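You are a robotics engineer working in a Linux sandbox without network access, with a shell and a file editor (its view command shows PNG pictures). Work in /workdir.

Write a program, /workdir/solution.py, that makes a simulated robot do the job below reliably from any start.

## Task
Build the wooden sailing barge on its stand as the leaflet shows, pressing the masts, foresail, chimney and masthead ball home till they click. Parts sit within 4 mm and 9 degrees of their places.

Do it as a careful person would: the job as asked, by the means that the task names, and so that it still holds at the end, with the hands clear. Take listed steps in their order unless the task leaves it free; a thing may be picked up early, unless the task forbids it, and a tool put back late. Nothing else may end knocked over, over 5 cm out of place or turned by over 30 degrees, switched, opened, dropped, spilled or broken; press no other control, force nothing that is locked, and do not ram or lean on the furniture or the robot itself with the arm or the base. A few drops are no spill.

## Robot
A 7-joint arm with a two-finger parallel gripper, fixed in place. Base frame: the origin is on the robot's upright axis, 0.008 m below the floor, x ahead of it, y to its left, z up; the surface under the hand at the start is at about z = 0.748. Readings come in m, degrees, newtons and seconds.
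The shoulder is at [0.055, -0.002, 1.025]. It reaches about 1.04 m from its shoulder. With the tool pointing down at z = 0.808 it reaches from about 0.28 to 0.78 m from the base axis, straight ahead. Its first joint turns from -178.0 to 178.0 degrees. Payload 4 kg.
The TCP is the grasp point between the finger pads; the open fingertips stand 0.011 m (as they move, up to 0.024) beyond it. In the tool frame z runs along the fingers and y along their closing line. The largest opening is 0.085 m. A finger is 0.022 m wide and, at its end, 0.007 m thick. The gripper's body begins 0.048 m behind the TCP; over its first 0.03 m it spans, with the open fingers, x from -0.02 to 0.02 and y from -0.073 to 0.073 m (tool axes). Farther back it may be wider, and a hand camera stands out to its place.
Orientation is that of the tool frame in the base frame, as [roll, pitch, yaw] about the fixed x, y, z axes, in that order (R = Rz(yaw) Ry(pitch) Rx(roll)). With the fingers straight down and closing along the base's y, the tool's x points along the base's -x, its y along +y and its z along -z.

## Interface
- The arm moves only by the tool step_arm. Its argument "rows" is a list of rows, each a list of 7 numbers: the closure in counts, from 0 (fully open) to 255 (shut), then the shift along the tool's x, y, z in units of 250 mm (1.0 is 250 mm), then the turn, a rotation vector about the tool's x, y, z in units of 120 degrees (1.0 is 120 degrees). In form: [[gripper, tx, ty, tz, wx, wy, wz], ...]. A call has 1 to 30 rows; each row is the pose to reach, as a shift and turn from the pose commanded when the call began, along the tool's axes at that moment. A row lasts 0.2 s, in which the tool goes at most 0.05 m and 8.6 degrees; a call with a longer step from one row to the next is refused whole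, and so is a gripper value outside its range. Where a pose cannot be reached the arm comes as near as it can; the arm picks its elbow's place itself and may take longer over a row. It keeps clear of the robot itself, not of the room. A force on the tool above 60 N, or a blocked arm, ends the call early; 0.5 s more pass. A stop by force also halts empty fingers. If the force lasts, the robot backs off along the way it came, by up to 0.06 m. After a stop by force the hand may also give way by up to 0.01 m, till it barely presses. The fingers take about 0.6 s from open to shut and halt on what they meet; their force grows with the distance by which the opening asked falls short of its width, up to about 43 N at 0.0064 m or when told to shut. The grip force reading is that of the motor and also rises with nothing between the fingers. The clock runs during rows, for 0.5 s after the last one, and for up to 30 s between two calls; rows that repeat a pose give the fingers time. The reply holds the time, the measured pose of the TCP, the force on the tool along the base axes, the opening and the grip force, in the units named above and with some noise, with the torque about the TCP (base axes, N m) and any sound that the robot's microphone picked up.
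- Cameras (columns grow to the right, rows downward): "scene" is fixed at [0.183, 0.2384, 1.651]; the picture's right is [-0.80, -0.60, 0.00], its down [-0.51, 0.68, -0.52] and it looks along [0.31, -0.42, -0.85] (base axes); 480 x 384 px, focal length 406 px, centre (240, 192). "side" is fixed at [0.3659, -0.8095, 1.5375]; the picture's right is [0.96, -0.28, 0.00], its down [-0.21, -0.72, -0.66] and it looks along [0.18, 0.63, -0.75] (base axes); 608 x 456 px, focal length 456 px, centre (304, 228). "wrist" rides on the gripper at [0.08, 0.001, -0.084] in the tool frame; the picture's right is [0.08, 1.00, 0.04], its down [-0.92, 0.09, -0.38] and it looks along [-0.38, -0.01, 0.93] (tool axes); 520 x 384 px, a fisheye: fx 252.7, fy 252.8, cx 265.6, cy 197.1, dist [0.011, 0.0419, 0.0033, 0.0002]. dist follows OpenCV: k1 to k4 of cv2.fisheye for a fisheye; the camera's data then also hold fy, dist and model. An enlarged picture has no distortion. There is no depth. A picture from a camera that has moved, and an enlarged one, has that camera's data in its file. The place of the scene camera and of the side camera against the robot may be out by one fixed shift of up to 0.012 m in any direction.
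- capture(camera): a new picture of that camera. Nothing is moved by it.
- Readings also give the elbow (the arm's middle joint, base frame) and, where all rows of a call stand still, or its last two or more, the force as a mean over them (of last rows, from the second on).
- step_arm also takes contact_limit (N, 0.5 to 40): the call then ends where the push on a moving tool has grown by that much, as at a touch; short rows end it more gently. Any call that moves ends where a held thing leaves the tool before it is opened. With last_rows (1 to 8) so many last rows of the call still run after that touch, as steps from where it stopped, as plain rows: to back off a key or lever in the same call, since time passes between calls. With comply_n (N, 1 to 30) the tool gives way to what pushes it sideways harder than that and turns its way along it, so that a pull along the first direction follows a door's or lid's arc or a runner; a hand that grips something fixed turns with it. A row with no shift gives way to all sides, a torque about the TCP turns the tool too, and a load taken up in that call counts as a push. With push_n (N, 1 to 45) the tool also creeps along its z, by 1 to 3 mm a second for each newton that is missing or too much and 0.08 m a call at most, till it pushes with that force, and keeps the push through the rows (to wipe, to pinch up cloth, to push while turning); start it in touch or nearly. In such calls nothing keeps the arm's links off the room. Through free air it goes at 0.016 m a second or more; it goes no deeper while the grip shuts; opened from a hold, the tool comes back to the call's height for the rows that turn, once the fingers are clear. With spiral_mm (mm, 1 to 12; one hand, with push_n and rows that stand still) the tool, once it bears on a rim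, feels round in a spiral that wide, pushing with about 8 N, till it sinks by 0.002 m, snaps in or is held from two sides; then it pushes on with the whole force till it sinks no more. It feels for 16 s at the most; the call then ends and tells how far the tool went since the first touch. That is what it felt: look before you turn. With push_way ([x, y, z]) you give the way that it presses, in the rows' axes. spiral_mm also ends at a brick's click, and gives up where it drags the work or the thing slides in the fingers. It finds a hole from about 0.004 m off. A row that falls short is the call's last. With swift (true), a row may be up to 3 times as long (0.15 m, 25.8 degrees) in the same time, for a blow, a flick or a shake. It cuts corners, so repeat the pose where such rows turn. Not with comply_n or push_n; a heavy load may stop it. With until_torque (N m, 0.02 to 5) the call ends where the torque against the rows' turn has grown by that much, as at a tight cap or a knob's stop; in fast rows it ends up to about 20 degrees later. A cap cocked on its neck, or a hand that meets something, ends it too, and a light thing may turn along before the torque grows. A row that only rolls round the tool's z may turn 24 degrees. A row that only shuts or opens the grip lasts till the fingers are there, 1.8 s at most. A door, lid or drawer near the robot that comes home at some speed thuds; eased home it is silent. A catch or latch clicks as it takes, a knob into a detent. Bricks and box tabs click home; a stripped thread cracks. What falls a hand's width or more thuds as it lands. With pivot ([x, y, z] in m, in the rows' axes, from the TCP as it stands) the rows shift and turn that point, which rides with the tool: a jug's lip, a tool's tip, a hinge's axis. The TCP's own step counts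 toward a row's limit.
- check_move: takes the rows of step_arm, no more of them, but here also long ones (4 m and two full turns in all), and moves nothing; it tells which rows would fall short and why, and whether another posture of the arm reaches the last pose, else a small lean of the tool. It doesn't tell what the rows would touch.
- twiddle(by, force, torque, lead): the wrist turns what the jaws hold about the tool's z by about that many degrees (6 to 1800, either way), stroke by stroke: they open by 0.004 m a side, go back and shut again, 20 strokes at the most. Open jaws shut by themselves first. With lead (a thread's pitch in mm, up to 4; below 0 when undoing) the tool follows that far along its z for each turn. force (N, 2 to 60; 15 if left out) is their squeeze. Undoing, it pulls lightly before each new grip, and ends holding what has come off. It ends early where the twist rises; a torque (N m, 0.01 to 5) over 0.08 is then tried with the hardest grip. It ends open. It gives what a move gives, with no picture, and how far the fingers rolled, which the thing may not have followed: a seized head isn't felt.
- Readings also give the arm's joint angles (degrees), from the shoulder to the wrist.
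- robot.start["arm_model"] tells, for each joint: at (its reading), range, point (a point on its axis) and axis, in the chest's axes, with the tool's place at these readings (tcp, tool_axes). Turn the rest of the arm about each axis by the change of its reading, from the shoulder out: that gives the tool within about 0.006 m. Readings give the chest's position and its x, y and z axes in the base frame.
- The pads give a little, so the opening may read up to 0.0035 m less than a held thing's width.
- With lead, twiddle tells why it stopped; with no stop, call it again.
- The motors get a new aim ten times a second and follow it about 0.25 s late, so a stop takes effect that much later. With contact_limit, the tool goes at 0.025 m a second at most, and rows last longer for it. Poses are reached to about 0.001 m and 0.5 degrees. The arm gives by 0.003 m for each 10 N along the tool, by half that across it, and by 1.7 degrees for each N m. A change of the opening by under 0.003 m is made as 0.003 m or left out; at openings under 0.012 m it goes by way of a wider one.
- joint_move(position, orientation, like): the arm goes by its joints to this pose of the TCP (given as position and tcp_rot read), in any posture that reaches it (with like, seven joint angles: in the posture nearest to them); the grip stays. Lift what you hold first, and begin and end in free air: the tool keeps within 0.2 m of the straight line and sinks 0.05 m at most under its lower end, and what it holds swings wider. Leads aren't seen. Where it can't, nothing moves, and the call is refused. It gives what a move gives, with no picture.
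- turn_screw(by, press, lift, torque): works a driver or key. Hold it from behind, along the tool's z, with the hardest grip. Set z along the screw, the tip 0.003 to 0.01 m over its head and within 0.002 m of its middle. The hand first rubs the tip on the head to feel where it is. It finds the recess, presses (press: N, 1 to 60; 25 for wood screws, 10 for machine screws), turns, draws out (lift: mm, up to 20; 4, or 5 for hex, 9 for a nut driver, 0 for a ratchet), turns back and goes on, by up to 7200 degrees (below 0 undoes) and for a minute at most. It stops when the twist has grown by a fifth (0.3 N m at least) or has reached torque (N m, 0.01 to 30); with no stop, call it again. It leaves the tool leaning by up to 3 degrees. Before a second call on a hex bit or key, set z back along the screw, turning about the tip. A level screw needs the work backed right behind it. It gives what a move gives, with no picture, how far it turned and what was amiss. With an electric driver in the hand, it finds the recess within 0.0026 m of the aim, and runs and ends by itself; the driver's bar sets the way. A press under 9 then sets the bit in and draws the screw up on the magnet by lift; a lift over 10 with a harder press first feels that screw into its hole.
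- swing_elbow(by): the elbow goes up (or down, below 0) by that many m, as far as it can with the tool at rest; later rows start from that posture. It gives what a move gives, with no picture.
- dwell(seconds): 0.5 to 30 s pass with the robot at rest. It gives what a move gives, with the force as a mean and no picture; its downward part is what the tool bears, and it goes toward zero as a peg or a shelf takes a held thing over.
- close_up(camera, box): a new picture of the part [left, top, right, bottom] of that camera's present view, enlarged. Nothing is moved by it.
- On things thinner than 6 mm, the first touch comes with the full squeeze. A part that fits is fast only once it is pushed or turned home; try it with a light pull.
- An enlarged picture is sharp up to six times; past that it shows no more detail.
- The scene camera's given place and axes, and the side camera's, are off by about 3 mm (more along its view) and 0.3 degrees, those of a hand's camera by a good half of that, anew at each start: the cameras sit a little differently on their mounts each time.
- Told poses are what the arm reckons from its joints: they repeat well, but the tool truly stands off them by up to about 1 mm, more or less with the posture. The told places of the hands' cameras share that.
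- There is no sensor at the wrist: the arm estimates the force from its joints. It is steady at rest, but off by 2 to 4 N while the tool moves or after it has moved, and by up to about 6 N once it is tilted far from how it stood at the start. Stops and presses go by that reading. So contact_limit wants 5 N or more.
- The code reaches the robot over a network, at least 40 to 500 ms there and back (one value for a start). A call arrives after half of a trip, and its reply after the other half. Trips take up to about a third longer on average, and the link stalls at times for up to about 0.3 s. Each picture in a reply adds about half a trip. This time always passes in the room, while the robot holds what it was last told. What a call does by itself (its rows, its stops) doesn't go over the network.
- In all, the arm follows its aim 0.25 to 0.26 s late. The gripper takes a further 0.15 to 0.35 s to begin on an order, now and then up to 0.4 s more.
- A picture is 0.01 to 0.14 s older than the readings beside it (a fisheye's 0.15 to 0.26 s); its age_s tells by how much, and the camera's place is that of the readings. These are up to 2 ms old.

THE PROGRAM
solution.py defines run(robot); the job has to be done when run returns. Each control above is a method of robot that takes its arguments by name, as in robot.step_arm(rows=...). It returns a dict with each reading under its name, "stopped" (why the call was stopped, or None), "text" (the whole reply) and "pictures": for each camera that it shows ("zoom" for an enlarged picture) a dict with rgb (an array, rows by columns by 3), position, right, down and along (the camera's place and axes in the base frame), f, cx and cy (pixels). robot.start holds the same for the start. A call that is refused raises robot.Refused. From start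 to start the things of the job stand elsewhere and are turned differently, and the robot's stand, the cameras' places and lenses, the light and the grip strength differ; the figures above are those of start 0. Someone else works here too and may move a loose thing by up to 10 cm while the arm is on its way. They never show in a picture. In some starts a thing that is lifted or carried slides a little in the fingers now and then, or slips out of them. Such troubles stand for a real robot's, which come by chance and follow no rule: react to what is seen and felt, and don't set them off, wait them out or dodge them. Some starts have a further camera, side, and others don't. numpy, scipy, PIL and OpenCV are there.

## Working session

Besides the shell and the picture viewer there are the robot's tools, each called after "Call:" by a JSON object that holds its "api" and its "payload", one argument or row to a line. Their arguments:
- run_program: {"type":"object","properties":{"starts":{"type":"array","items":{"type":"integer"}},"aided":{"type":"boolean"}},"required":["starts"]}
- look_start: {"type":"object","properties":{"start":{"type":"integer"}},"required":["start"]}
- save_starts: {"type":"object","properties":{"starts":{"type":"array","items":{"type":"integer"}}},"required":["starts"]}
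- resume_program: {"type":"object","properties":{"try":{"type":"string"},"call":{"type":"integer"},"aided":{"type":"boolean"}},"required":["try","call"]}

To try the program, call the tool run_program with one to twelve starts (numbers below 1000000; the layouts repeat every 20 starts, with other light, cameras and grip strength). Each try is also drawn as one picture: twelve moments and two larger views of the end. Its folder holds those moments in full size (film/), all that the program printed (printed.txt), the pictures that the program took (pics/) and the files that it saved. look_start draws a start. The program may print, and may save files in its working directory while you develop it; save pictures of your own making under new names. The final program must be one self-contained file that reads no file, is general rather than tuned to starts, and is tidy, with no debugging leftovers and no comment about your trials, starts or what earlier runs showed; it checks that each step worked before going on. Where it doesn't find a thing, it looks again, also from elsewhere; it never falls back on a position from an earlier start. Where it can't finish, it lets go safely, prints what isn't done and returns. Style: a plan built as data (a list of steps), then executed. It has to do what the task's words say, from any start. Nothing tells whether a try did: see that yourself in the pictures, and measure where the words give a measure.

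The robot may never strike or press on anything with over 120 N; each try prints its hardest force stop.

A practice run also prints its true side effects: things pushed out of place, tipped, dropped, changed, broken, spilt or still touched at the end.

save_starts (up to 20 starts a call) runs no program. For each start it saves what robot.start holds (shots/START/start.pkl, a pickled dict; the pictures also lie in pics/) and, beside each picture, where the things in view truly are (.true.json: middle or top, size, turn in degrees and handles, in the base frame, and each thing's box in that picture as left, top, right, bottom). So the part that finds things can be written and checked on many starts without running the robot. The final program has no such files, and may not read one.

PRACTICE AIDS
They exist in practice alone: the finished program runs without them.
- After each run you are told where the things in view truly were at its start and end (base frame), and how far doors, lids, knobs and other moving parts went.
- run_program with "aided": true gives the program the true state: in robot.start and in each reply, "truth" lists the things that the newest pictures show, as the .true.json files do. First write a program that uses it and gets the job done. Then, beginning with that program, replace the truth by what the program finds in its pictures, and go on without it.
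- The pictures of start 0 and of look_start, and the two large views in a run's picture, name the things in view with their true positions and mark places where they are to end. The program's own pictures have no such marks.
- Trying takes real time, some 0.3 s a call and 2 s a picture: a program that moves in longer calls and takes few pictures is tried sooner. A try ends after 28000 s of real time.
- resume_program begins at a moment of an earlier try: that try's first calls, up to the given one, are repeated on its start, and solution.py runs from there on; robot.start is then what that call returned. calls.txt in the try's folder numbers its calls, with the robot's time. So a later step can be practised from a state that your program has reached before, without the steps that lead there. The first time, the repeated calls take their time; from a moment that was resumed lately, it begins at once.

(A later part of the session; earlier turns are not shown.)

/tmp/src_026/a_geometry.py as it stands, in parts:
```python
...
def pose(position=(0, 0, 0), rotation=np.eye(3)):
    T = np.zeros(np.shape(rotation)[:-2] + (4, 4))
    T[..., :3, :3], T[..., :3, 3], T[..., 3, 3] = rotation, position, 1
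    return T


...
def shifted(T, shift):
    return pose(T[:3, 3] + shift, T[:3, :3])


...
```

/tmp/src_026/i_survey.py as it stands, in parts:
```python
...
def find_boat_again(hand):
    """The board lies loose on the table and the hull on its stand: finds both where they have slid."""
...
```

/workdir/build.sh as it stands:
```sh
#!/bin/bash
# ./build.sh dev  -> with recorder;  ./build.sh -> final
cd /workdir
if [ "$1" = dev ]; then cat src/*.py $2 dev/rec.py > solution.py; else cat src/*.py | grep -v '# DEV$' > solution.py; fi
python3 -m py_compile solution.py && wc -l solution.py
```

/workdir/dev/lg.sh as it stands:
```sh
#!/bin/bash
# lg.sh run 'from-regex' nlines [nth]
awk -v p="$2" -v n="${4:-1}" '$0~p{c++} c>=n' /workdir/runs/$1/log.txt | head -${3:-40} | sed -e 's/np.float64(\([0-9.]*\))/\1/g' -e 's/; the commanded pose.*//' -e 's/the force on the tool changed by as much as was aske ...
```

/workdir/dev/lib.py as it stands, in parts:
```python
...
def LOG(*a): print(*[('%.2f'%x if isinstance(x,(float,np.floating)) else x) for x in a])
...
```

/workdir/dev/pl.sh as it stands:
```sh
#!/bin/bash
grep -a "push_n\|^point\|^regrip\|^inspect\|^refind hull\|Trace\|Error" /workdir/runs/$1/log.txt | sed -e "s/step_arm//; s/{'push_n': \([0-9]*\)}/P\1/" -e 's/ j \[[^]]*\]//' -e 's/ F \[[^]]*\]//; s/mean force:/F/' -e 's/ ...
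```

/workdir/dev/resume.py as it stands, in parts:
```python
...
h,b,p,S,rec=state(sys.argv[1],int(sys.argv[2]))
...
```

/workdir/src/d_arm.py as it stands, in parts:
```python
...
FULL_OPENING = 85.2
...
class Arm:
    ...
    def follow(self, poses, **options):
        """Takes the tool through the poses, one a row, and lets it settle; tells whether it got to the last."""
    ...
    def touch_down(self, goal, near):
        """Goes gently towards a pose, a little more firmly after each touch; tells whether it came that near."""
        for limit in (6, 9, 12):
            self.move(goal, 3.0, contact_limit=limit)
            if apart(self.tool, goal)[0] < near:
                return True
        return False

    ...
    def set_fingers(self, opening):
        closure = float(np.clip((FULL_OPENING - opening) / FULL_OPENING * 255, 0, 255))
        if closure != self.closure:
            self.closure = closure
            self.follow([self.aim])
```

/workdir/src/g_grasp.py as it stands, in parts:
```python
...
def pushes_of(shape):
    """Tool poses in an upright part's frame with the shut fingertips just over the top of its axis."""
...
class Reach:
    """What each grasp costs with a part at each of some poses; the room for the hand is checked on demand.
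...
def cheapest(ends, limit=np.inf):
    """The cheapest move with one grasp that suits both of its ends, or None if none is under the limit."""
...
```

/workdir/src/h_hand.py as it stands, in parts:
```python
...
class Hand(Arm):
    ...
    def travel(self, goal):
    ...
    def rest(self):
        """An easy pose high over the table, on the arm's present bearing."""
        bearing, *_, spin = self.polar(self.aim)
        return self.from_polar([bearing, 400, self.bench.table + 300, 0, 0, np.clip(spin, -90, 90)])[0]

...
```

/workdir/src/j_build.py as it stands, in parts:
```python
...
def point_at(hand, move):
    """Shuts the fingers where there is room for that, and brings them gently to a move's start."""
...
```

```bash
cd /workdir && python3 - <<'E'
import re,glob,numpy as np,collections
np.set_printoptions(precision=2,suppress=True)
D=collections.defaultdict(list)
for d in sorted(glob.glob('/workdir/runs/02[567]_*')):
    cl=False
    for l in open(d+'/log.txt',errors='ignore'):
        if l.startswith('STEP'): cl=False; cur=l[5:].strip()
        if 'snap' in l: cl=True
        m=re.match(r'inspect (.*?) \d (\S+) \[(.*?)\] \[(.*?)\]',l)
        if m and float(m.group(2))>.7 and cur in('chimney','foresail','main mast','small mast','masthead ball'): D[cur,cl].append(np.r_[np.fromstring(m.group(3),sep=' '),np.fromstring(m.group(4),sep=' ')])
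for k in sorted(D): print(k,len(D[k]),np.median(D[k],0),np.std(D[k],0))
E
for s in 101 104 111 107; do dev/lg.sh 027_start$s 'STEP foresail' 80 | awk '/STEP main/{exit} /^point/{c=1} c' | grep -a "push_n" | sed -e "s/{'push_n': \([0-9]*\)}/P\1/" -e 's/ j \[[^]]*\]//' | cut -c1-130; echo; done
```

```text
('chimney', True) 25 [ 0.17  0.    0.19 -0.05 -0.41 -0.21] [0.12 0.05 0.18 0.08 0.32 0.52]
('foresail', False) 39 [-0.04  0.12  0.8   0.5  -2.04  0.12] [0.03 0.25 0.85 0.75 0.79 0.65]
('foresail', True) 22 [-0.03  0.12 -0.83 -0.01  0.06 -0.09] [0.03 0.29 1.45 0.25 0.73 0.65]
('main mast', True) 15 [-0.01  0.02  0.83 -0.03 -0.03  0.21] [0.06 0.04 0.27 0.07 0.04 0.38]
('masthead ball', False) 4 [-0.25  0.04  1.31 -0.45 -1.39  0.02] [0.15 0.16 0.71 1.15 0.48 0.5 ]
('masthead ball', True) 23 [-0.16 -0.07 -0.46  0.37 -2.82  0.08] [0.39 0.15 0.46 0.95 1.49 0.88]
('small mast', False) 2 [ 0.22 -0.08  1.05 -1.09 -2.54 -0.27] [0.06 0.13 0.12 0.69 0.02 0.13]
('small mast', True) 24 [ 0.04  0.02  0.14  0.02 -0.04  0.21] [0.08 0.1  0.31 0.09 0.11 0.94]
 #428 sa 5 P11 t 875.60 [720.8 -259.6 870. ] F [-1.5,0.0,10.2] op 0.0
 #429 sa 15 P15 t 879.50 [721.2 -260.1 869.8] F [-1.8,-0.3,14.2] op 0.0
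 #430 sa 15 P20 t 883.40 [722.1 -261.1 869.9] F [-3.0,-0.9,19.8] op 0.0
 #431 sa 15 P25 t 887.40 [720.5 -262.5 866.7] F [-4.1,-2.5,24.8] op 0.0 heard: snap
 #432 sa 8 P4 t 889.90 [719.5 -258.6 868.6] F [-0.9,-0.2,3.8] op 0.0

 #538 sa 5 P11 t 916.70 [666.9 -221.3 867.5] F [-0.5,-0.6,10.8] op 0.0
 #539 sa 15 P15 t 920.20 [667.8 -221.8 867.4] F [-0.3,-0.1,15.6] op 0.0
 #540 sa 15 P20 t 923.80 [666.6 -222.3 866.4] F [-3.4,-0.5,20.4] op 0.0 heard: snap
 #541 sa 8 P4 t 926.00 [666. -221.2 866.7] F [1.8,-0.8,4.5] op 0.0

 #472 sa 5 P11 t 777.80 [763.2 -241.8 875.3] F [0.7,1.1,10.7] op 0.0
 #473 sa 15 P15 t 781.40 [763.3 -241.8 875. ] F [-1.5,1.9,15.4] op 0.0
 #474 sa 15 P20 t 785.00 [763. -243.7 874.2] F [-4.8,0.9,19.9] op 0.0 heard: snap
 #475 sa 8 P4 t 787.20 [762.8 -243.5 874.5] F [2.9,-0.1,4.3] op 0.0

 #525 sa 5 P11 t 910.10 [677.8 -124.5 874.3] F [-1.7,-0.7,10.7] op 0.0
 #526 sa 15 P15 t 913.70 [677.9 -125. 874.1] F [-3.6,-0.2,14.4] op 0.0
 #527 sa 15 P20 t 917.30 [678. -124.6 873.9] F [-3.9,-1.0,20.0] op 0.0
 #528 sa 15 P25 t 920.90 [678. -127.3 872.1] F [-6.7,-2.9,25.0] op 0.0
 #529 sa 15 P31 t 924.60 [678.1 -127.4 871.6] F [-5.6,-5.5,31.4] op 0.0
 #530 sa 8 P4 t 926.80 [676.7 -124.2 873.3] F [-0.8,-1.8,3.0] op 0.0 heard: snap
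```

```bash
cd /workdir && python3 dev/resume.py 027_start105 433 0 <<'E'
move = cheapest([Reach(hand, part, part.pose[None], pushes_of(part.shape))])
point_at(hand, move)
hand.touch_down(shifted(hand.aim, -3.5 * Z), 8.0)
top=hand.tool
hand.move(shifted(top,25*Z))
for d in (6,10,13,16,19,22,24):
    hand.follow([shifted(top,-d*Z),shifted(top,-8*Z),top,shifted(top,25*Z)])
    LOG('inspect tap',d,hand.clicked,hand.stopped,hand.tool[:3,3]-top[:3,3])
    if hand.clicked: break
hand.set_fingers(FULL_OPENING)
find_boat_again(hand)
E
./build.sh dev /tmp/extra.py
```

```text
2294 solution.py
```

Call:
{"api": "resume_program", "payload": {
  "try": "027_start105",
  "call": 432
}}

```text
start 105: the program ran to its end; ended at 843 s after 18 calls; force stops 0; side effects: none; picture: runs/033_start105/film.png
truly, at the start (base frame, m): rudder middle [0.57, 0.086, 0.77], turned 114.0 degrees; leeboard middle [0.5, 0.09, 0.757], turned 46.0 degrees; leeboard middle [0.648, -0.363, 0.757], turned 26.0 degrees; deck cabin middle [0.535, 0.252, 0.76], turned -1.0 degrees; long hatch cover middle [0.393, -0.182, 0.754], turned 83.0 degrees; toy barrel middle [0.63, -0.005, 0.76], turned 50.0 degrees; toy barrel middle [0.494, -0.065, 0.751], turned 98.0 degrees; toy barrel middle [0.456, -0.122, 0.751], turned 122.0 degrees; toy barrel middle [0.531, -0.36, 0.751], turned -9.0 degrees; short hatch cover middle [0.541, -0.182, 0.762], turned 15.0 degrees; lifebuoy middle [0.6, -0.211, 0.754], turned -155.0 degrees; windlass middle [0.584, -0.462, 0.75], turned -113.0 degrees; topsail middle [0.696, 0.134, 0.762], turned 40.0 degrees; stove chimney middle [0.482, 0.194, 0.747], turned 4.0 degrees; small mast middle [0.764, 0.183, 0.799], turned -84.0 degrees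; main mast middle [0.82, -0.325, 0.832], turned -84.0 degrees
truly, at the end (base frame, m): rudder middle [0.7, 0.078, 0.791], turned -84.0 degrees; leeboard middle [0.676, -0.077, 0.791], turned -84.0 degrees; leeboard middle [0.758, -0.067, 0.791], turned -84.0 degrees; deck cabin middle [0.709, -0.003, 0.813], turned 96.0 degrees; long hatch cover middle [0.717, -0.073, 0.811], turned -84.0 degrees; toy barrel middle [0.716, -0.062, 0.824], turned -51.0 degrees; toy barrel middle [0.713, -0.041, 0.824], turned -175.0 degrees; toy barrel middle [0.718, -0.085, 0.824], turned 76.0 degrees; toy barrel middle [0.721, -0.106, 0.824], turned -69.0 degrees; short hatch cover middle [0.727, -0.168, 0.811], turned 96.0 degrees; lifebuoy middle [0.728, -0.168, 0.818], turned -98.0 degrees; windlass middle [0.732, -0.204, 0.807], turned -84.0 degrees; topsail middle [0.419, -0.33, 0.754], turned 44.0 degrees; stove chimney middle [0.709, -0.003, 0.831], turned 21.0 degrees; small mast middle [0.765, 0.183, 0.799], turned -84.0 degrees; main mast middle [0.82, -0.325, 0.832], turned -84.0 degrees
calls 18 real 51 cpu 2
```

```bash
cd /workdir && dev/pl.sh 033_start105; tail -12 runs/033_start105/log.txt | cut -c1-250
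```

```text
point 1.39 [-19. 711. 869. -9. -7. -50.] [ 8. 0. 48.] shift [0. 0. 0.]
inspect tap 6 False False [ 0.3 -0.2 25.3]
inspect tap 10 False False [ 0.4 0.1 25.4]
inspect tap 13 True False [ 0.3 -0.1 25. ]
refind hull 0.75 [-0.15 0.61 -0.01] 0.18
inspect tap 13 True False [ 0.3 -0.1 25. ]
  #10 step_arm 3  t 828.80 [ 733.8 -230.2  891.4] F [-0.6, 1.0, -0.8] op 85.2 j [-19, 60, -15, 38, 24, 76, -61] mean force: [-0.63, 1.04, -0.79]
  #11 step_arm 18  t 833.20 [ 656.7  -83.3 1080.1] F [0.3, -0.7, 0.1] op 85.2 j [-23, 38, -36, 53, 23, 84, -12] mean force: [0.56, -0.85, -0.1]
  #12 close_up wrist
refind board 0.67 [-0.51 -1.44 -0.  ] 0.03
  #13 close_up wrist
  #14 swing_elbow 0 {'by': 0.3} t 835.50 [ 656.5  -83.4 1080.5] F [0.9, 0.8, 0.6] op 85.2 j [-21, 37, -29, 53, 18, 84, -10] out of reach, approached as far as the arm can: row 1
  #15 step_arm 10  t 838.20 [616.5  14.3 947.2] F [1.0, 0.3, -1.1] op 85.2 j [-18, 29, -28, 95, 22, 41, -17] mean force: [0.81, 0.19, -0.89]
  #16 close_up wrist
  #17 step_arm 17  t 842.80 [ 646.3 -234.   928.2] F [0.5, 0.5, 0.9] op 85.2 j [-69, 54, -62, 87, 25, 35, 59] mean force: [0.16, 0.04, 0.33]
  #18 close_up wrist
refind hull 0.75 [-0.15  0.61 -0.01] 0.18
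```

```bash
cd /workdir && python3 dev/resume.py 027_start105 433 0 <<'E'
move = cheapest([Reach(hand, part, part.pose[None], pushes_of(part.shape))])
point_at(hand, move)
hand.touch_down(shifted(hand.aim, -3.5 * Z), 8.0)
top=hand.tool
hand.move(shifted(top,25*Z))
for d in (11,12,13,15,17,19,22,24):
    hand.follow([shifted(top,-d*Z),shifted(top,-8*Z),top,shifted(top,25*Z)])
    LOG('inspect tap',d,hand.clicked,hand.stopped,hand.tool[:3,3]-top[:3,3])
    if hand.stopped: break
hand.set_fingers(FULL_OPENING)
find_boat_again(hand)
part=[p for p in bench.parts if p.name=='chimney'][0]
move = cheapest([Reach(hand, part, part.pose[None], pushes_of(part.shape))])
point_at(hand, move)
hand.touch_down(shifted(hand.aim, -3.5 * Z), 8.0)
top=hand.tool
hand.move(shifted(top,25*Z))
for d in (8,11,13,15,17,19):
    hand.follow([shifted(top,-d*Z),shifted(top,-8*Z),top,shifted(top,25*Z)])
    LOG('inspect tap',d,hand.clicked,hand.stopped,hand.tool[:3,3]-top[:3,3])
    if hand.stopped: break
hand.travel(hand.rest())
E
./build.sh dev /tmp/extra.py
```

```text
2305 solution.py
```

Call:
{"api": "resume_program", "payload": {
  "try": "027_start105",
  "call": 432
}}

```text
start 105: the program ran to its end; ended at 877 s after 33 calls; force stops 1, the hardest at 60 N; side effects: none; picture: runs/034_start105/film.png
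truly, at the start (base frame, m): rudder middle [0.57, 0.086, 0.77], turned 114.0 degrees; leeboard middle [0.5, 0.09, 0.757], turned 46.0 degrees; leeboard middle [0.648, -0.363, 0.757], turned 26.0 degrees; deck cabin middle [0.535, 0.252, 0.76], turned -1.0 degrees; long hatch cover middle [0.393, -0.182, 0.754], turned 83.0 degrees; toy barrel middle [0.63, -0.005, 0.76], turned 50.0 degrees; toy barrel middle [0.494, -0.065, 0.751], turned 98.0 degrees; toy barrel middle [0.456, -0.122, 0.751], turned 122.0 degrees; toy barrel middle [0.531, -0.36, 0.751], turned -9.0 degrees; short hatch cover middle [0.541, -0.182, 0.762], turned 15.0 degrees; lifebuoy middle [0.6, -0.211, 0.754], turned -155.0 degrees; windlass middle [0.584, -0.462, 0.75], turned -113.0 degrees; topsail middle [0.696, 0.134, 0.762], turned 40.0 degrees; stove chimney middle [0.482, 0.194, 0.747], turned 4.0 degrees; small mast middle [0.764, 0.183, 0.799], turned -84.0 degrees; main mast middle [0.82, -0.325, 0.832], turned -84.0 degrees
truly, at the end (base frame, m): rudder middle [0.698, 0.078, 0.791], turned -83.0 degrees; leeboard middle [0.675, -0.077, 0.791], turned -83.0 degrees; leeboard middle [0.757, -0.067, 0.791], turned -83.0 degrees; deck cabin middle [0.708, -0.004, 0.813], turned 97.0 degrees; long hatch cover middle [0.716, -0.073, 0.811], turned -83.0 degrees; toy barrel middle [0.715, -0.062, 0.824], turned -51.0 degrees; toy barrel middle [0.712, -0.041, 0.824], turned -175.0 degrees; toy barrel middle [0.717, -0.084, 0.824], turned 76.0 degrees; toy barrel middle [0.72, -0.106, 0.824], turned -69.0 degrees; short hatch cover middle [0.727, -0.168, 0.811], turned 97.0 degrees; lifebuoy middle [0.728, -0.168, 0.818], turned -97.0 degrees; windlass middle [0.732, -0.204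, 0.807], turned -83.0 degrees; topsail middle [0.419, -0.33, 0.754], turned 44.0 degrees; stove chimney middle [0.708, -0.004, 0.831], turned 22.0 degrees; small mast middle [0.765, 0.183, 0.799], turned -84.0 degrees; main mast middle [0.82, -0.325, 0.832], turned -84.0 degrees
calls 33 real 102 cpu 2
```

```bash
cd /workdir && d=$(ls runs | tail -1); echo $d; dev/pl.sh $d; grep -a "passed its limit" runs/$d/log.txt | cut -c1-300
```

```text
034_start105
point 1.39 [-19. 711. 869. -9. -7. -50.] [ 8. 0. 48.] shift [0. 0. 0.]
inspect tap 11 False False [ 0.1 0.7 24.9]
inspect tap 12 False False [ 0.1 0.7 25.1]
inspect tap 13 False False [-0.1 0. 25. ]
inspect tap 15 True False [-0.3 0.3 24.8]
inspect tap 17 True False [-0.1 -0.1 24.4]
inspect tap 19 True False [ 0. -0.6 25.5]
inspect tap 22 True False [ 0.2 0.2 25.4]
inspect tap 24 True False [-0.3 0.6 24.9]
refind hull 0.72 [-0.4 0. -0.01] 0.56
point 0.01 [ -0. 648. 869. 0. -0. 112.] [ 0. 0. 28.] shift [0. 0. 0.]
inspect tap 8 True False [-0.4 0.2 25.5]
inspect tap 11 True True [-0.7 0.2 0.2]
  #32 step_arm 6  t 873.10 [708.7  -0.7 867.6] F [-0.3, -0.5, 3.3] op 0.0 j [-2, 56, -5, 50, 4, 75, 110] stops so far: 1, the hardest at 60 N stopped in row 3: the force on the tool passed its limit at 60 N (the readings are from after the stop); the commanded pose is now the measured one
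```

```bash
cd /workdir && ls src dev && wc -l src/* && cat build.sh && grep -n "def \|^class " src/j_build.py src/d_arm.py
```

```text
dev:
cal.pkl
clicks.py
collect_base.py
colours.py
ed.py
exp.sh
fit_ball.py
fit_ball2.py
fit_barrel.py
fit_hull.py
fit_parts.py
fit_stand.py
holds.py
inject.py
layouts.pkl
leaf.py
lg.sh
lib.py
mk_layouts.py
mont.py
ortho.py
p_press.py
par_barrel.json
par_board.json
par_buoy.json
par_cabin.json
par_chimney.json
par_fore.json
par_hull.json
par_lee.json
par_longh.json
par_mainm.json
par_rudder.json
par_shorth.json
par_smallm.json
par_topsail.json
par_windlass.json
pl.sh
pm.py
poses.pkl
poses_all.pkl
prof.py
rec.py
replay.py
rests.py
resume.py
show.py
sim.py
simmast.py
slips.py
stat.py
sub.py
t_board.py
t_hold.py
t_plan.py
t_spot.py
t_un.py
t_v.py
why.py
x_survey.py

src:
a_geometry.py
b_kit.py
c_vision.py
d_arm.py
e_bench.py
f_spot.py
g_grasp.py
h_hand.py
i_survey.py
j_build.py
   237 src/a_geometry.py
   150 src/b_kit.py
   201 src/c_vision.py
   184 src/d_arm.py
   177 src/e_bench.py
   227 src/f_spot.py
   270 src/g_grasp.py
   153 src/h_hand.py
    69 src/i_survey.py
   545 src/j_build.py
  2213 total
#!/bin/bash
# ./build.sh dev  -> with recorder;  ./build.sh -> final
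cd /workdir
if [ "$1" = dev ]; then cat src/*.py $2 dev/rec.py > solution.py; else cat src/*.py | grep -v '# DEV$' > solution.py; fi
python3 -m py_compile solution.py && wc -l solution.py
src/j_build.py:6:def search(hand, places, slope=0.0, least=LIKELY):
src/j_build.py:31:def survey(hand):
src/j_build.py:38:def search_boat(hand, step, x, least):
src/j_build.py:64:def locate(hand, step):
src/j_build.py:79:def upheld(bench, part):
src/j_build.py:84:def fit_upheld(bench, part, chart, views):
src/j_build.py:96:def recognise(bench, part, views):
src/j_build.py:119:def approach(hand, part, seat, later):
src/j_build.py:139:def point_at(hand, move):
src/j_build.py:153:def nudge(hand, part):
src/j_build.py:165:def close_on(hand, move):
src/j_build.py:179:def take(hand, part, seat, later=None):
src/j_build.py:205:def check_hold(hand, view):
src/j_build.py:235:def let_go(hand, opening):
src/j_build.py:241:def insert(hand, goal, feel, rise=0.0):
src/j_build.py:262:def put_down(hand, move):
src/j_build.py:276:def free_hand(hand):
src/j_build.py:295:def track_boat(hand, step, view):
src/j_build.py:316:def line_up(hand, step, variant):
src/j_build.py:321:    def picture():
src/j_build.py:340:def is_near(T, seat, step):
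src/j_build.py:346:def sits(hand, part, step, variant):
src/j_build.py:372:def grip_in_place(hand, part):
src/j_build.py:385:def urge(hand, part, gripping, rocking):
src/j_build.py:403:def make_fast(hand, part, step, variant):
src/j_build.py:416:def straighten(hand, mast, step):
src/j_build.py:420:    def astray():
src/j_build.py:436:def in_the_way(later, part, step):
src/j_build.py:450:def set_aside(hand, step):
src/j_build.py:461:def bring_to_seat(hand, part, step):
src/j_build.py:484:def fit_part(hand, step):
src/j_build.py:502:def carry_out(hand, action, step):
src/j_build.py:524:def run(robot):
src/d_arm.py:9:class Trouble(Exception):
src/d_arm.py:13:class Cramped(Trouble):
src/d_arm.py:17:class Lost(Trouble):
src/d_arm.py:21:def ramp(value, start, end):
src/d_arm.py:27:def fingertip(opening):
src/d_arm.py:32:def finger_boxes(opening):
src/d_arm.py:39:def box_corners(boxes):
src/d_arm.py:43:class Arm:
src/d_arm.py:46:    def __init__(self, robot):
src/d_arm.py:58:    def note(self, reply):
src/d_arm.py:66:    def boxes(self, opening):
src/d_arm.py:69:    def joints_for(self, tools, cocked):
src/d_arm.py:71:        def twist(a, b, axis):
src/d_arm.py:85:    def strain(self, tools, slack=0.0, cocked=False):
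src/d_arm.py:93:    def polar(self, tool):
src/d_arm.py:104:    def from_polar(self, values):
src/d_arm.py:111:    def follow(self, poses, **options):
src/d_arm.py:128:    def move(self, goal, stride=25.0, **options):
src/d_arm.py:133:    def touch_down(self, goal, near):
src/d_arm.py:141:    def press(self, forces, floor, foot=None, slant=np.zeros(3), **options):
src/d_arm.py:167:    def raise_elbow(self):
src/d_arm.py:172:    def jump(self, goal, cocked=False):
src/d_arm.py:178:    def set_fingers(self, opening):
```

```bash
cd /workdir && cat src/j_build.py
```

```text
# ---------------------------------------------------------------- finding loose parts

TILES = [(x * way, y) for y, way in ((50, 1), (-130, -1), (-310, 1)) for x in (345, 115, -115, -345)]


def search(hand, places, slope=0.0, least=LIKELY):
    """Looks down on one place after another, till every part is accounted for."""
    bench, axes = hand.bench, hand.bench.board.pose[:3, :3]
    names, known = bench.missing(), bench.things()
    readings, views, found = [], [], []
    for place in places:
        square_on = hand.polar(pose(place, axes @ turn(Z, 90) @ DOWNWARD))[5]
        try:
            wide = hand.look(place, 150, 370, axes @ (slope, 0, -1), square_on)
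        except Trouble:
            continue
        for blob in find_blobs(bench, wide, known + [part for part in found if part.score > SURE]):
            view = hand.zoom(blob.middle, max(60.0, blob.radius + 25))
            chart = EdgeChart(view, 2.0 * view.zoom_at(blob.middle))
            for close in find_blobs(bench, view, known):
                if np.linalg.norm(close.middle - blob.middle) < max(blob.radius, close.radius):
                    readings += explain(bench, chart, close, sorted(set(names)), known, [view] + views)
        views.append(wide)
        found = choose_readings(readings, names)
        if sum(part.score > SURE for part in found) == len(names):
            break
    bench.parts += [part for part in found if part.score > least]
    LOG('search', *['%s %.2f %s %d %s;' % (p.name[:9], p.score, bench.local(p.middle()).round(), angle(p.pose[:3, 2], Z), TRUTH(p)) for p in found], 'missing', bench.missing())  # DEV


def survey(hand):
    """Looks afresh for all the parts that lie on the table."""
    bench = hand.bench
    bench.parts = [part for part in bench.parts if part.seated or upheld(bench, part)]
    search(hand, bench.at(at_height(TILES, WATER)))


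def search_boat(hand, step, x, least):
    """Looks from two sides at a stretch of the boat, for a step's part that has dropped onto its seat or the deck."""
    bench, name = hand.bench, step.part
    shape, hull, blockers = bench.shapes[name], bench.hull.pose, bench.blockers()
    place = apply(hull, (x, 0, shape.radius / 2))
    views = [hand.look(place, 70 + shape.radius, 300, hull[:3, :3] @ sight, 0) for sight in ((-0.25, 0, -1), (0.25, 0.5, -1))]
    for view, twin in itertools.product(views, bench.boat()):
        if twin.name == name:
            view.paint(view.covered, [twin.cloud()])
    charts = [EdgeChart(view, 2.0 * view.zoom_at(place)) for view in views]
    rests = rest_turns(name) + [np.eye(3)] * all(rest[2, 2] < 0.99 for rest in rest_turns(name))
    turns = [turn(Z, yaw) @ rest for rest in rests for yaw in np.arange(0, yaw_span(name, rest), 10)]
    trials, shifts = [], level_shifts(30, 2.5)
    for R, along, across, level in itertools.product(turns, (-30, 30), (-30, 30), (-12, 0, 12, 24)):
        lying = pose((x + along, across, level - ((shape.corners - shape.middle) @ R[2]).min()), R) @ pose(-shape.middle)
        trials.append(best_shift(charts, shape, hull @ lying, shifts, 60))
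    trials = [(score * min(1.0, 0.3 + colour_support(shape, T, views)), T) for score, T in foremost(trials, 200)]
    readings = []
    for T in [bench.seat(step)] + [leaned(charts, shape, T) for _, T in foremost(trials, 16)]:
        T = fit_pose(shape, T, views, trust(8, 15), (4.0, 3.0, 2.0, 1.2, 0.8), blockers=blockers)
        readings.append(Thing(name, shape, T, agreement(shape, T, views, blockers) - buried(shape, T, blockers)))
    best = max(readings, key=lambda part: part.score)  # DEV
    LOG('search boat', x, name, best.score, apply(inverse(hull), best.middle()), best.pose[2, :3]); SHOW('boat', views, best)  # DEV
    bench.parts += choose_readings([part for part in readings if part.score > least], [name])


def locate(hand, step):
    """A loose part for a step; if none is known, the table and the boat are searched again, also from other sides."""
    bench, name = hand.bench, step.part
    for offset, slope, least in (((0, 0), 0, SURE), ((60, -60), 0.4, 0.56), ((-60, 40), -0.4, 0.48)):
        if not bench.loose(name):
            places = [bench.last_loss, *bench.at(at_height(np.add(TILES, offset), WATER))]
            search(hand, sorted(places, key=lambda place: np.linalg.norm(place - bench.last_loss)), slope, least)
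        for x in sorted((-110, 0, 110), key=lambda x: abs(x - bench.local(bench.last_loss)[0])):
            if not bench.loose(name):
                search_boat(hand, step, x + offset[0] / 3, least)
    if not bench.loose(name):
        raise Lost("it is not to be found")
    return max(bench.loose(name), key=lambda part: (upheld(bench, part), part.score))


def upheld(bench, part):
    """Whether a part is on the boat or in a holder, rather than lying on the board or the table."""
    return bench.height(part.cloud()).min() > 6 or (part.name in HOLDERS and part.pose[2, 2] > 0.97)


def fit_upheld(bench, part, chart, views):
    """Readings of a part that is in a holder or on the boat; a mast most likely stands on its holder's bottom."""
    shape, blockers = part.shape, bench.blockers(part)
    starts = [(part.pose, 0.7, 0.0), (best_shift([chart], shape, part.pose, np.arange(-14, 15)[:, None] * Z, 200)[1], 3.0, 0.04)]
    if part.name in HOLDERS and part.pose[2, 3] < bench.water + 20:
        starts = [(shifted(part.pose, (bench.water - part.pose[2, 3]) * Z), 0.15, 0.0), (starts[1][0], 3.0, 0.12)]
    for start, play, doubt in starts:
        for T in (start, best_shift([chart], shape, start, level_shifts(24, 1.5), 200)[1]):
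            T = fit_pose(shape, T, views, trust((3, 3, play), 3), (5.0, 3.0, 1.5, 0.8), pivot=np.zeros(3), blockers=blockers)
            yield Thing(part.name, shape, T, agreement(shape, T, views, blockers) - doubt)


def recognise(bench, part, views):
    """Fits a loose part afresh to close pictures; it may turn out to lie otherwise than was thought."""
    chart = EdgeChart(views[0], 2.0 * views[0].zoom_at(part.middle()))
    readings = list(fit_upheld(bench, part, chart, views)) if upheld(bench, part) else []
    if all(reading.score < LIKELY for reading in readings):
        readings.append(fit_lying(bench, part.name, part.pose, views, bench.blockers(part)))
        for blob in find_blobs(bench, views[0], bench.things(part)):
            if np.linalg.norm(blob.middle - part.middle()) < blob.radius + 25:
                readings += explain(bench, chart, blob, [part.name], bench.things(part), views, 0)
    best = max(readings, key=lambda reading: reading.score)
    LOG('recognise', part.name, len(views), 'score', best.score, 'moved', best.middle() - part.middle(), 'axis %.1f' % angle(best.pose[:3, 2], part.pose[:3, 2]), 'up', best.pose[2, :3], 'other', max([0.] + [r.score for r in readings if angle(r.pose[:3, 2], best.pose[:3, 2]) > 20]), 'vs truth', TRUTH(best))  # DEV
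    SHOW('recognise', views, best)  # DEV
    if best.score < LIKELY:
        bench.forget(part)
        raise Trouble("it is no longer where it was")
    part.pose, part.score = best.pose, best.score
    holder = bench.holders.get(part.name)
    if holder is not None and apart(part.pose, holder)[0] < 30 and part.pose[2, 2] > 0.99:
        holder[:2, 3] = part.pose[:2, 3]


# ---------------------------------------------------------------- taking and putting down

def approach(hand, part, seat, later):
    """Looks at a part from two sides and ends with the hand just short of it; returns the move to make."""
    half = min(part.shape.radius + 18, 85)
    hand.set_fingers(FULL_OPENING)
    bore, outward = part.pose[:3, 2] * (X + Y), unit((part.middle() - hand.shoulder) * (X + Y))
    slope = 0.5 * outward if np.linalg.norm(bore) < 0.8 else 0.7 * bore * np.sign(bore @ outward)
    aside = hand.look(part.middle(), half, 150 + half, slope - Z)
    recognise(hand.bench, part, [aside])
    move, _ = plan_move(hand, part, seat, later=later)
    for _ in range(3):
        hand.travel(move.start @ move.grasp @ pose((0, 0, -STANDOFF)))
        recognise(hand.bench, part, [hand.zoom(part.middle(), half), aside])
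        move, _ = plan_move(hand, part, seat, move.start @ move.grasp, later)
        shift, swing = apart(move.start @ move.grasp @ pose((0, 0, -STANDOFF)), hand.aim)
        if shift < 15 and swing < 20:
            return move
    hand.travel(move.start @ move.grasp @ pose((0, 0, -STANDOFF)))
    return move


def point_at(hand, move):
    """Shuts the fingers where there is room for that, and brings them gently to a move's start."""
    tool = move.start @ move.grasp
    LOG('point', move.cost, hand.polar(tool).round(), apply(move.grasp, (0, 0, fingertip(0))).round(), 'shift', (inverse(hand.bench.board.pose) @ (move.goal - move.start))[:3, 3].round())  # DEV
    jaws, obstacles = np.array([[(-20, 20), (-50, 50), (-50, fingertip(0))]]), hand.bench.obstacles()
    clear = hand.aim
    while gap(clear, jaws, obstacles) < 8:
        clear = clear @ pose((0, 0, -5))
    hand.travel(clear)
    hand.set_fingers(0)
    hand.travel(tool @ pose((0, 0, -25)))
    hand.touch_down(shifted(tool, -1.0 * Z), 3.0)


def nudge(hand, part):
    """Pushes a lying part some way towards open ground, or draws it with the fingertips on its top."""
    move = plan_nudge(hand, part)
    point_at(hand, move)
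    if apply(hand.tool, box_corners(finger_boxes(0)))[..., 2].min() > part.cloud()[:, 2].min() + 4.5:
        hand.press([6], hand.tool[2, 3] - 8)
    origin = hand.tool
    hand.move(shifted(hand.aim, (move.goal - move.start)[:3, 3]), 4, contact_limit=8)
    part.pose = shifted(part.pose, 0.85 * (hand.tool - origin)[:3, 3] * (X + Y))
    hand.move(hand.aim @ pose((0, 0, -STANDOFF)), 8)


def close_on(hand, move):
    """Goes the last bit of the way to a move's grasp and shuts the fingers."""
    tool = move.start @ move.grasp
    hand.set_fingers(move.opening)
    hand.move(tool @ pose((0, 0, -30)))
    if not hand.touch_down(tool, 2.0):
        hand.move(tool @ pose((0, 0, -STANDOFF)))
        raise Trouble("the fingers met something on their way")
    hand.set_fingers(0)
    if abs(hand.opening + 0.4 - move.width) > min(3.0, 0.6 * move.width):
        let_go(hand, move.opening)
        raise Trouble("the fingers did not close on it squarely")


def take(hand, part, seat, later=None):
    try:
        move = approach(hand, part, seat, later)
    except Cramped:
        homes = [seat, hand.bench.holders.get(part.name, seat)]
        if part.pose[2, 2] < 0.9 or all(np.linalg.norm((part.pose - home)[:2, 3]) > 5 for home in homes):
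            nudge(hand, part)
        raise
    LOG('take', part.name, 'cost', move.cost, 'width', move.width, 'opening', move.opening, 'polar', hand.polar(move.start @ move.grasp).round(), 'put', hand.polar(move.goal @ move.grasp).round(), 'axis', move.grasp[:3, 1].round(1), 'tip', apply(move.grasp, (0, 0, fingertip(move.width))).round())  # DEV
    close_on(hand, move)
    hold = inverse(hand.tool) @ move.start
    pinch = apply(hold @ move.grasp, (0, 0, fingertip(move.width) - 6))
    hold = turned_about(hold, pinch, turn_onto(hold[:3, :3] @ move.grasp[:3, 1], Y))
    hand.held, hand.width = part, move.width
    hand.hold = hand.taken = shifted(hold, -pinch[1] * Y)
    low = hand.aim
    hand.move(shifted(low, 2 * HOVER * Z), 6)
    if hand.force[2] < -8:
        hand.move(low, 6)
        let_go(hand, move.opening)
        hand.bench.forget(part)
        raise Trouble("what the fingers took is not loose")
    hand.move(shifted(low, max(LIFT, KIT[part.name].lead + HOVER) * Z), 12)
    check_hold(hand, hand.zoom(part.middle(), min(part.shape.radius + 12, 70)))


def check_hold(hand, view):
    """Measures how the part sits in the fingers, where it may have slid."""
    part, axes, pinch = hand.held, hand.tool[:3, :3], hand.pinch()
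    shape, before = part.shape, hand.tool @ hand.taken
    views = [view] if hand.scene_mount is None else [view, hand.watch(part.middle(), shape.radius + 45)]
    pivot, blockers = apply(inverse(before), pinch), hand.bench.blockers(part)
    sway = 40 / max(shape.radius, 20)
    firm = trust((0.7, 0.4, 0.7), (0.5, sway, 0.5), axes) + trust((99, 99, 0.1), 99, turn_onto(Z, pinch - view.eye))
    fits = [fit_pose(shape, before, views, firm, reaches, pivot=pivot, blockers=blockers) for reaches in ((1, 0.6), (2.5, 1.2, 0.6))]
    score, T = max(((edge_support(shape, T, views, blockers), T) for T in fits), key=lambda fit: fit[0])
    first = [round(edge_support(shape, T, [v], blockers), 2) for v in views], [len(getattr(match_edges(shape, T, v, 0.6, 300, blockers), 'miss', ())) for v in views]  # DEV
    if score < 0.8:
        charts = [EdgeChart(view, 1.2 * view.zoom_at(pinch)) for view in views]
        slides = np.array(list(itertools.product(np.arange(-8, 9), [0], np.arange(-4, 13)))) @ axes.T
        trials = [best_shift(charts, shape, turned_about(before, pinch, turn(axes[:, 1], swing)), slides)
                  for swing in np.arange(-42, 43, 3 * sway)]
        score += 0.04
        for _, rough in foremost(trials, 5) + [(score, T)]:
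            fit = fit_pose(shape, rough, views, trust((5, 0.5, 5), (0.7, 15, 0.7), axes), (2.0, 1.5, 1.0, 0.6),
                           anchor=before, pivot=pivot, blockers=blockers)
            support = edge_support(shape, fit, views, blockers) - apart(fit, before)[1] / 400
            if support > score:
                score, T, hand.taken = support, fit, inverse(hand.tool) @ fit
    LOG('hold', part.name, *first, score, 'slid', (apply(T, pivot) - pinch) @ axes, 'turned', turn_vector(T[:3, :3] @ before[:3, :3].T) @ axes, 'vs truth', TRUTH(Thing(part.name, shape, T)))  # DEV
    SHOW('hold', views, Thing(part.name, shape, T, score))  # DEV
    if edge_support(shape, T, [view], blockers) < 0.35:
        raise Trouble("it does not sit in the fingers as it should")
    part.pose, hand.hold = T, inverse(hand.tool) @ T


def let_go(hand, opening):
    hand.held = None
    hand.set_fingers(opening)
    hand.move(hand.aim @ pose((0, 0, -STANDOFF)), 15)


def insert(hand, goal, feel, rise=0.0):
    """Slides the held part down to a seat, feeling round for the way in if asked; lifts it again if it is not in."""
    part, tool = hand.held, goal @ inverse(hand.hold)
    lead = KIT[part.name].lead - rise
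    enough = goal[2, 3] + min(0.55 * lead, 6.0)
    hand.clicked = False
    hand.move(shifted(tool, -1.5 * Z), 3.0, contact_limit=6)
    if not hand.clicked and (part.pose - goal)[2, 3] > 4:
        hand.touch_down(shifted(tool, -1.5 * Z), 4.0)
        if feel and not hand.clicked and part.pose[2, 3] > enough:
            hand.press([9], tool[2, 3], spiral_mm=3)
            hand.touch_down(shifted(hand.aim, ((tool - hand.aim)[2, 3] - 1.5) * Z), 4.0)
        if part.name in HOLDERS and part.pose[2, 3] < enough:
            check_hold(hand, hand.zoom(part.middle(), 70))
    LOG('insert', hand.held.name, 'off', (hand.tool - tool)[:3, 3])  # DEV
    if hand.clicked or part.pose[2, 3] < enough:
        return True
    hand.move(shifted(hand.aim, max(lead + 2 * HOVER - (part.pose - goal)[2, 3], HOVER) * Z), 8)
    return False


def put_down(hand, move):
    tool = move.goal @ inverse(hand.hold)
    hand.travel(shifted(tool, (LIFT + HOVER) * Z))
    if hand.held.name in HOLDERS and move.goal[2, 2] > 0.99:
        check_hold(hand, hand.zoom(hand.held.middle(), 70))
        hand.travel(shifted(move.goal, (LIFT + HOVER) * Z) @ inverse(hand.hold))
        if not insert(hand, move.goal, True, shortfall(hand.bench, hand.held.name, move.goal)):
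            raise Trouble("it does not go into its holder")
    else:
        hand.touch_down(shifted(tool, -2 * Z), 3.5)
    roomy = hand.bench.room(hand.tool, finger_boxes(move.release + 24), hand.bench.obstacles()) > 1.5
    let_go(hand, move.release + 24 * (roomy and hand.held.name not in HOLDERS))


def free_hand(hand):
    """Puts down whatever is still held: in its holder, on a face that it can rest on, or else just as it hangs."""
    part = hand.held
    if not part:
        return
    for stops in (stopovers(hand, part), lying_poses(hand, part, [part.pose[:3, :3]])):
        move = hand.held and cheapest([Reach(hand, part, np.concatenate([alike(part.name, T) for T in stops]))])
        if move:
            with contextlib.suppress(Trouble):
                put_down(hand, move)
    if hand.held:
        raise Lost("it cannot be put down")


# ---------------------------------------------------------------- seating

PRESSES = (11, 15, 20, 25, 31, 38, 45, 45, 45)


def track_boat(hand, step, view):
    """Shifts the boat to where a picture shows a step's host; tells whether it does show near its last place."""
    bench = hand.bench
    host, place, axes = bench.host(step), np.multiply(step.place, bench.scale), bench.hull.pose[:3, :3]
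    prior = trust((2, 1, 0.03), (0.03, 0.03, 0.15) if host is bench.hull else 0.5, axes)
    blockers = bench.blockers(host, bench.board)
    fits = []
    for slide in (0, -2.5, 2.5):
        T = fit_pose(host.shape, shifted(host.pose, slide * axes[:, 0]), [view], prior, (2.0, 1.2, 0.6), host.pose, place,
                     2000, blockers)
        fits.append((edge_support(host.shape, T, [view], blockers) - 0.03 * abs(slide), T))
    support, T = max(fits, key=lambda fit: fit[0])
    shift = (apply(T, place) - apply(host.pose, place)) * (X + Y)
    LOG('host', host.name, np.array([f[0] for f in fits]), shift, 'boat', bench.local(bench.hull.pose[:3, 3] + shift))  # DEV
    if support < 0.55:
        return False
    for thing in bench.boat():
        thing.pose = shifted(thing.pose, shift)
    return True


def line_up(hand, step, variant):
    """Brings the held part just over its seat, by sight."""
    bench, part = hand.bench, hand.held
    above = pose((0, 0, KIT[step.part].lead * bench.scale + HOVER)) @ variant

    def picture():
        return hand.zoom(part.pose[:3, 3] - HOVER * Z, np.clip(part.shape.radius + 15, 38, 58))

    for looked_round in (False, True):
        hand.travel(shifted(bench.seat(step) @ above, 2 * HOVER * Z) @ inverse(hand.hold))
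        view = picture()
        if track_boat(hand, step, view) or looked_round:
            break
        find_boat_again(hand)
    for _ in range(4):
        check_hold(hand, view)
        LOG('line_up', part.pose[:3, 3] - (bench.seat(step) @ above)[:3, 3], apart(bench.seat(step) @ above, part.pose)[1])  # DEV
        if max(apart(bench.seat(step) @ above, part.pose)) < 1.5:
            return
        hand.move(bench.seat(step) @ above @ inverse(hand.hold), contact_limit=8)
        view = picture()
        track_boat(hand, step, view)


def is_near(T, seat, step):
    """Whether a pose is as near a step's seat as the play of the peg allows, or as a part stands before its click."""
    shift, swing = apart(T, seat)
    return shift < 2.5 + 3 * step.clicks and swing < 8


def sits(hand, part, step, variant):
    """Whether a part shows on its seat; in doubt it is looked at from a second side."""
    bench, shape = hand.bench, part.shape
    half = min(shape.radius + 25, 85)
    views = [hand.zoom(part.middle(), half)]
    while True:
        if not track_boat(hand, step, views[-1]) and len(views) == 1:
            find_boat_again(hand)
        seat, blockers = bench.seat(step) @ variant, bench.blockers(part)
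        prior = trust((0.3, 0.3, 3) if len(views) == 1 else 3, 3)
        starts = [seat, part.pose, shifted(seat, 5 * Z)] + [seat @ pose(rotation=turn(Z, yaw)) for yaw in (-6, -3, 3, 6)]
        fits = [fit_pose(shape, T, views, prior, (1.2, 0.8) if T is seat else (3, 1.5, 0.8), seat, np.zeros(3), blockers=blockers)
                for T in starts]
        part.pose = max(fits, key=lambda T: agreement(shape, T, views, blockers) - apart(T, seat)[0] / 100)
        part.score = agreement(shape, part.pose, views, blockers)
        LOG('inspect', part.name, len(views), part.score, (inverse(seat) @ part.pose)[:3, 3], turn_vector((inverse(seat) @ part.pose)[:3, :3]))  # DEV
        SHOW('inspect', views[::-1], part)  # DEV
        if part.score > LIKELY and is_near(part.pose, seat, step):
            part.pose = seat
            return True
        if len(views) > 1:
            return False
        aslant = np.sign((views[0].eye - part.middle()) @ bench.hull.pose[:3, 0]) * 0.4
        views.append(hand.look(part.middle(), half, 150 + half, bench.hull.pose[:3, :3] @ (aslant, 0.9, -1)))


def grip_in_place(hand, part):
    """Shuts the fingers on a part that is on the boat, by preference over the stand; returns the move."""
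    reach = Reach(hand, part, alike(part.name, part.pose), grasps_of(part.name, hand.bench.scale))
    reach.costs += np.linalg.norm((reach.tools[..., :2, :] @ (0, 0, fingertip(0) - 6, 1) - part.pose[:2, 3]), axis=-1) / 5
    move = cheapest([reach])
    if move is None:
        raise Trouble("there is no room to grasp it")
    LOG('regrip', part.name, move.cost, hand.polar(move.start @ move.grasp).round(), 'tip', apply(move.grasp, (0, 0, fingertip(move.width))).round())  # DEV
    hand.travel(move.start @ move.grasp @ pose((0, 0, -STANDOFF)))
    close_on(hand, move)
    return move


def urge(hand, part, gripping, rocking):
    """One more try at pressing a part home, in a new grip or with the fingertips on its top."""
    foot = part.pose if rocking else None
    if gripping:
        move = grip_in_place(hand, part)
        hand.press(PRESSES, hand.tool[2, 3] - 9, foot)
        let_go(hand, move.opening)
    else:
        move = cheapest([Reach(hand, part, part.pose[None], pushes_of(part.shape))])
        if move is None:
            raise Trouble("there is no room for the fingers over it")
        point_at(hand, move)
        hand.touch_down(shifted(hand.aim, -3.5 * Z), 8.0)
        hand.press(PRESSES, (move.start @ move.grasp)[2, 3] - PUSH_GAP - 5, foot)
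        hand.move(shifted(hand.aim, 4 * HOVER * Z), 8)
    hand.set_fingers(FULL_OPENING)


def make_fast(hand, part, step, variant):
    """Checks that a part that has been let go is on its seat, and presses it ever harder if it has yet to click."""
    tries = [(False, False), (True, True), (False, True), (True, True), (False, True)]
    while True:
        if not sits(hand, part, step, variant) and not hand.clicked:
            raise Trouble("it did not stay on its seat")
        if hand.clicked or not step.clicks:
            return
        if not tries:
            raise Trouble("it does not click home")
        urge(hand, part, *tries.pop(0))


def straighten(hand, mast, step):
    """Pressing can shift the hull on its stand: takes it by a mast that is home, and shifts it back."""
    bench = hand.bench

    def astray():
        return (mast.pose[:3, 3] - bench.at(step.place)) * (X + Y)

    for _ in range(2):
        LOG('astray', astray())  # DEV
        if np.linalg.norm(astray()) < 2.5:
            return
        move = grip_in_place(hand, mast)
        hand.move(shifted(hand.aim, -astray()), 1.5, contact_limit=15)
        let_go(hand, move.opening)
        hand.set_fingers(FULL_OPENING)
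        find_boat_again(hand)


# ---------------------------------------------------------------- working through the plan

def in_the_way(later, part, step):
    """Whether a loose part lies where the growing boat would cover it or shut it in."""
    bench = later.bench
    x, y, _ = bench.local(part.cloud()).T
    if upheld(bench, part) or y.max() < -130:
        return False
    if ((x > -225) & (x < 185) & (y > -62)).any():
        return True
    try:
        return plan_move(later, part, bench.seat(step))[0].cost > 8
    except Trouble:
        return True


def set_aside(hand, step):
    """Takes a step's part out of the boat's way, if it lies there."""
    later = copy.copy(hand)
    later.bench = hand.bench.foreseen(step)
    part = next((part for part in hand.bench.loose(step.part) if in_the_way(later, part, step)), None)
    if part:
        take(hand, part, hand.bench.seat(step), later)
        put_down(hand, plan_move(hand, part, hand.bench.seat(step), later=later)[0])
    return True


def bring_to_seat(hand, part, step):
    """Puts a part on its seat and tells which way round, or else puts it down for a new grasp and returns None."""
    bench = hand.bench
    take(hand, part, bench.seat(step))
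    for feel in (False, False, True):
        move, final = plan_move(hand, part, bench.seat(step))
        if not final:
            return put_down(hand, move)
        offset = inverse(bench.seat(step)) @ move.goal
        variant = pose(rotation=offset[:3, :3])
        line_up(hand, step, variant)
        if insert(hand, bench.seat(step) @ offset, feel, offset[2, 3]):
            break
    else:
        raise Trouble("it does not go onto its seat")
    if step.clicks and not hand.clicked:
        on_axis = np.linalg.norm((hand.pinch() - part.pose[:3, 3])[:2]) < 10
        hand.press(PRESSES if on_axis else PRESSES[:1], (bench.seat(step) @ variant @ inverse(hand.hold))[2, 3] - 3)
    let_go(hand, move.release)
    hand.set_fingers(FULL_OPENING)
    return variant


def fit_part(hand, step):
    """One go at a step; tells whether the part is seated. One that has dropped right onto its seat is left there."""
    bench, part = hand.bench, locate(hand, step)
    variant = next((way for way in alike(part.name, np.eye(4)) if is_near(part.pose, bench.seat(step) @ way, step)), None)
    if variant is None:
        variant = bring_to_seat(hand, part, step)
    else:
        hand.look(part.middle(), 60, 150 + part.shape.radius, bench.hull.pose[:3, :3] @ (0.3, 0.4, -1))
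    if variant is None:
        return False
    make_fast(hand, part, step, variant)
    part.pose, part.seated, hand.clicked = bench.seat(step) @ variant, True, False
    if part.name in HOLDERS:
        with contextlib.suppress(Trouble, hand.robot.Refused):
            straighten(hand, part, step)
    return True


def carry_out(hand, action, step):
    """Repeats an action till it has worked, with a fresh look at the table when it keeps failing."""
    failures, surveyed = 0, 0
    for _ in range(24):
        try:
            free_hand(hand)
            if failures >= surveyed + 3:
                find_boat_again(hand)
                survey(hand)
                surveyed = failures
            if action(hand, step):
                return
        except Lost:
            raise
        except (Trouble, hand.robot.Refused) as trouble:
            LOG('TROUBLE', step.part, trouble); print('TROUBLE', step.part, trouble)  # DEV
            failures += 1
            if failures > 11:
                raise Lost(trouble) from trouble
    raise Lost("no grasp leads to its seat")


def run(robot):
    hand, to_do = Hand(robot), list(PLAN)
    try:
        find_hull(hand)
        measure_scene_camera(hand)
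        DEVINIT(hand)  # DEV
        survey(hand)
        for step in PLAN:
            with contextlib.suppress(Lost):
                carry_out(hand, set_aside, step)
        while to_do:
            LOG('STEP', to_do[0].part)  # DEV
            carry_out(hand, fit_part, to_do[0])
            to_do.pop(0)
        print("The barge is built.")
    except (Trouble, robot.Refused) as trouble:
        print("Stopped at the %s: %s." % (to_do[0].part, trouble))
        print("Not done: %s." % ", ".join(step.part for step in to_do))
    if hand.bench:
        with contextlib.suppress(Trouble, robot.Refused):
            free_hand(hand)
            hand.travel(hand.rest())
```

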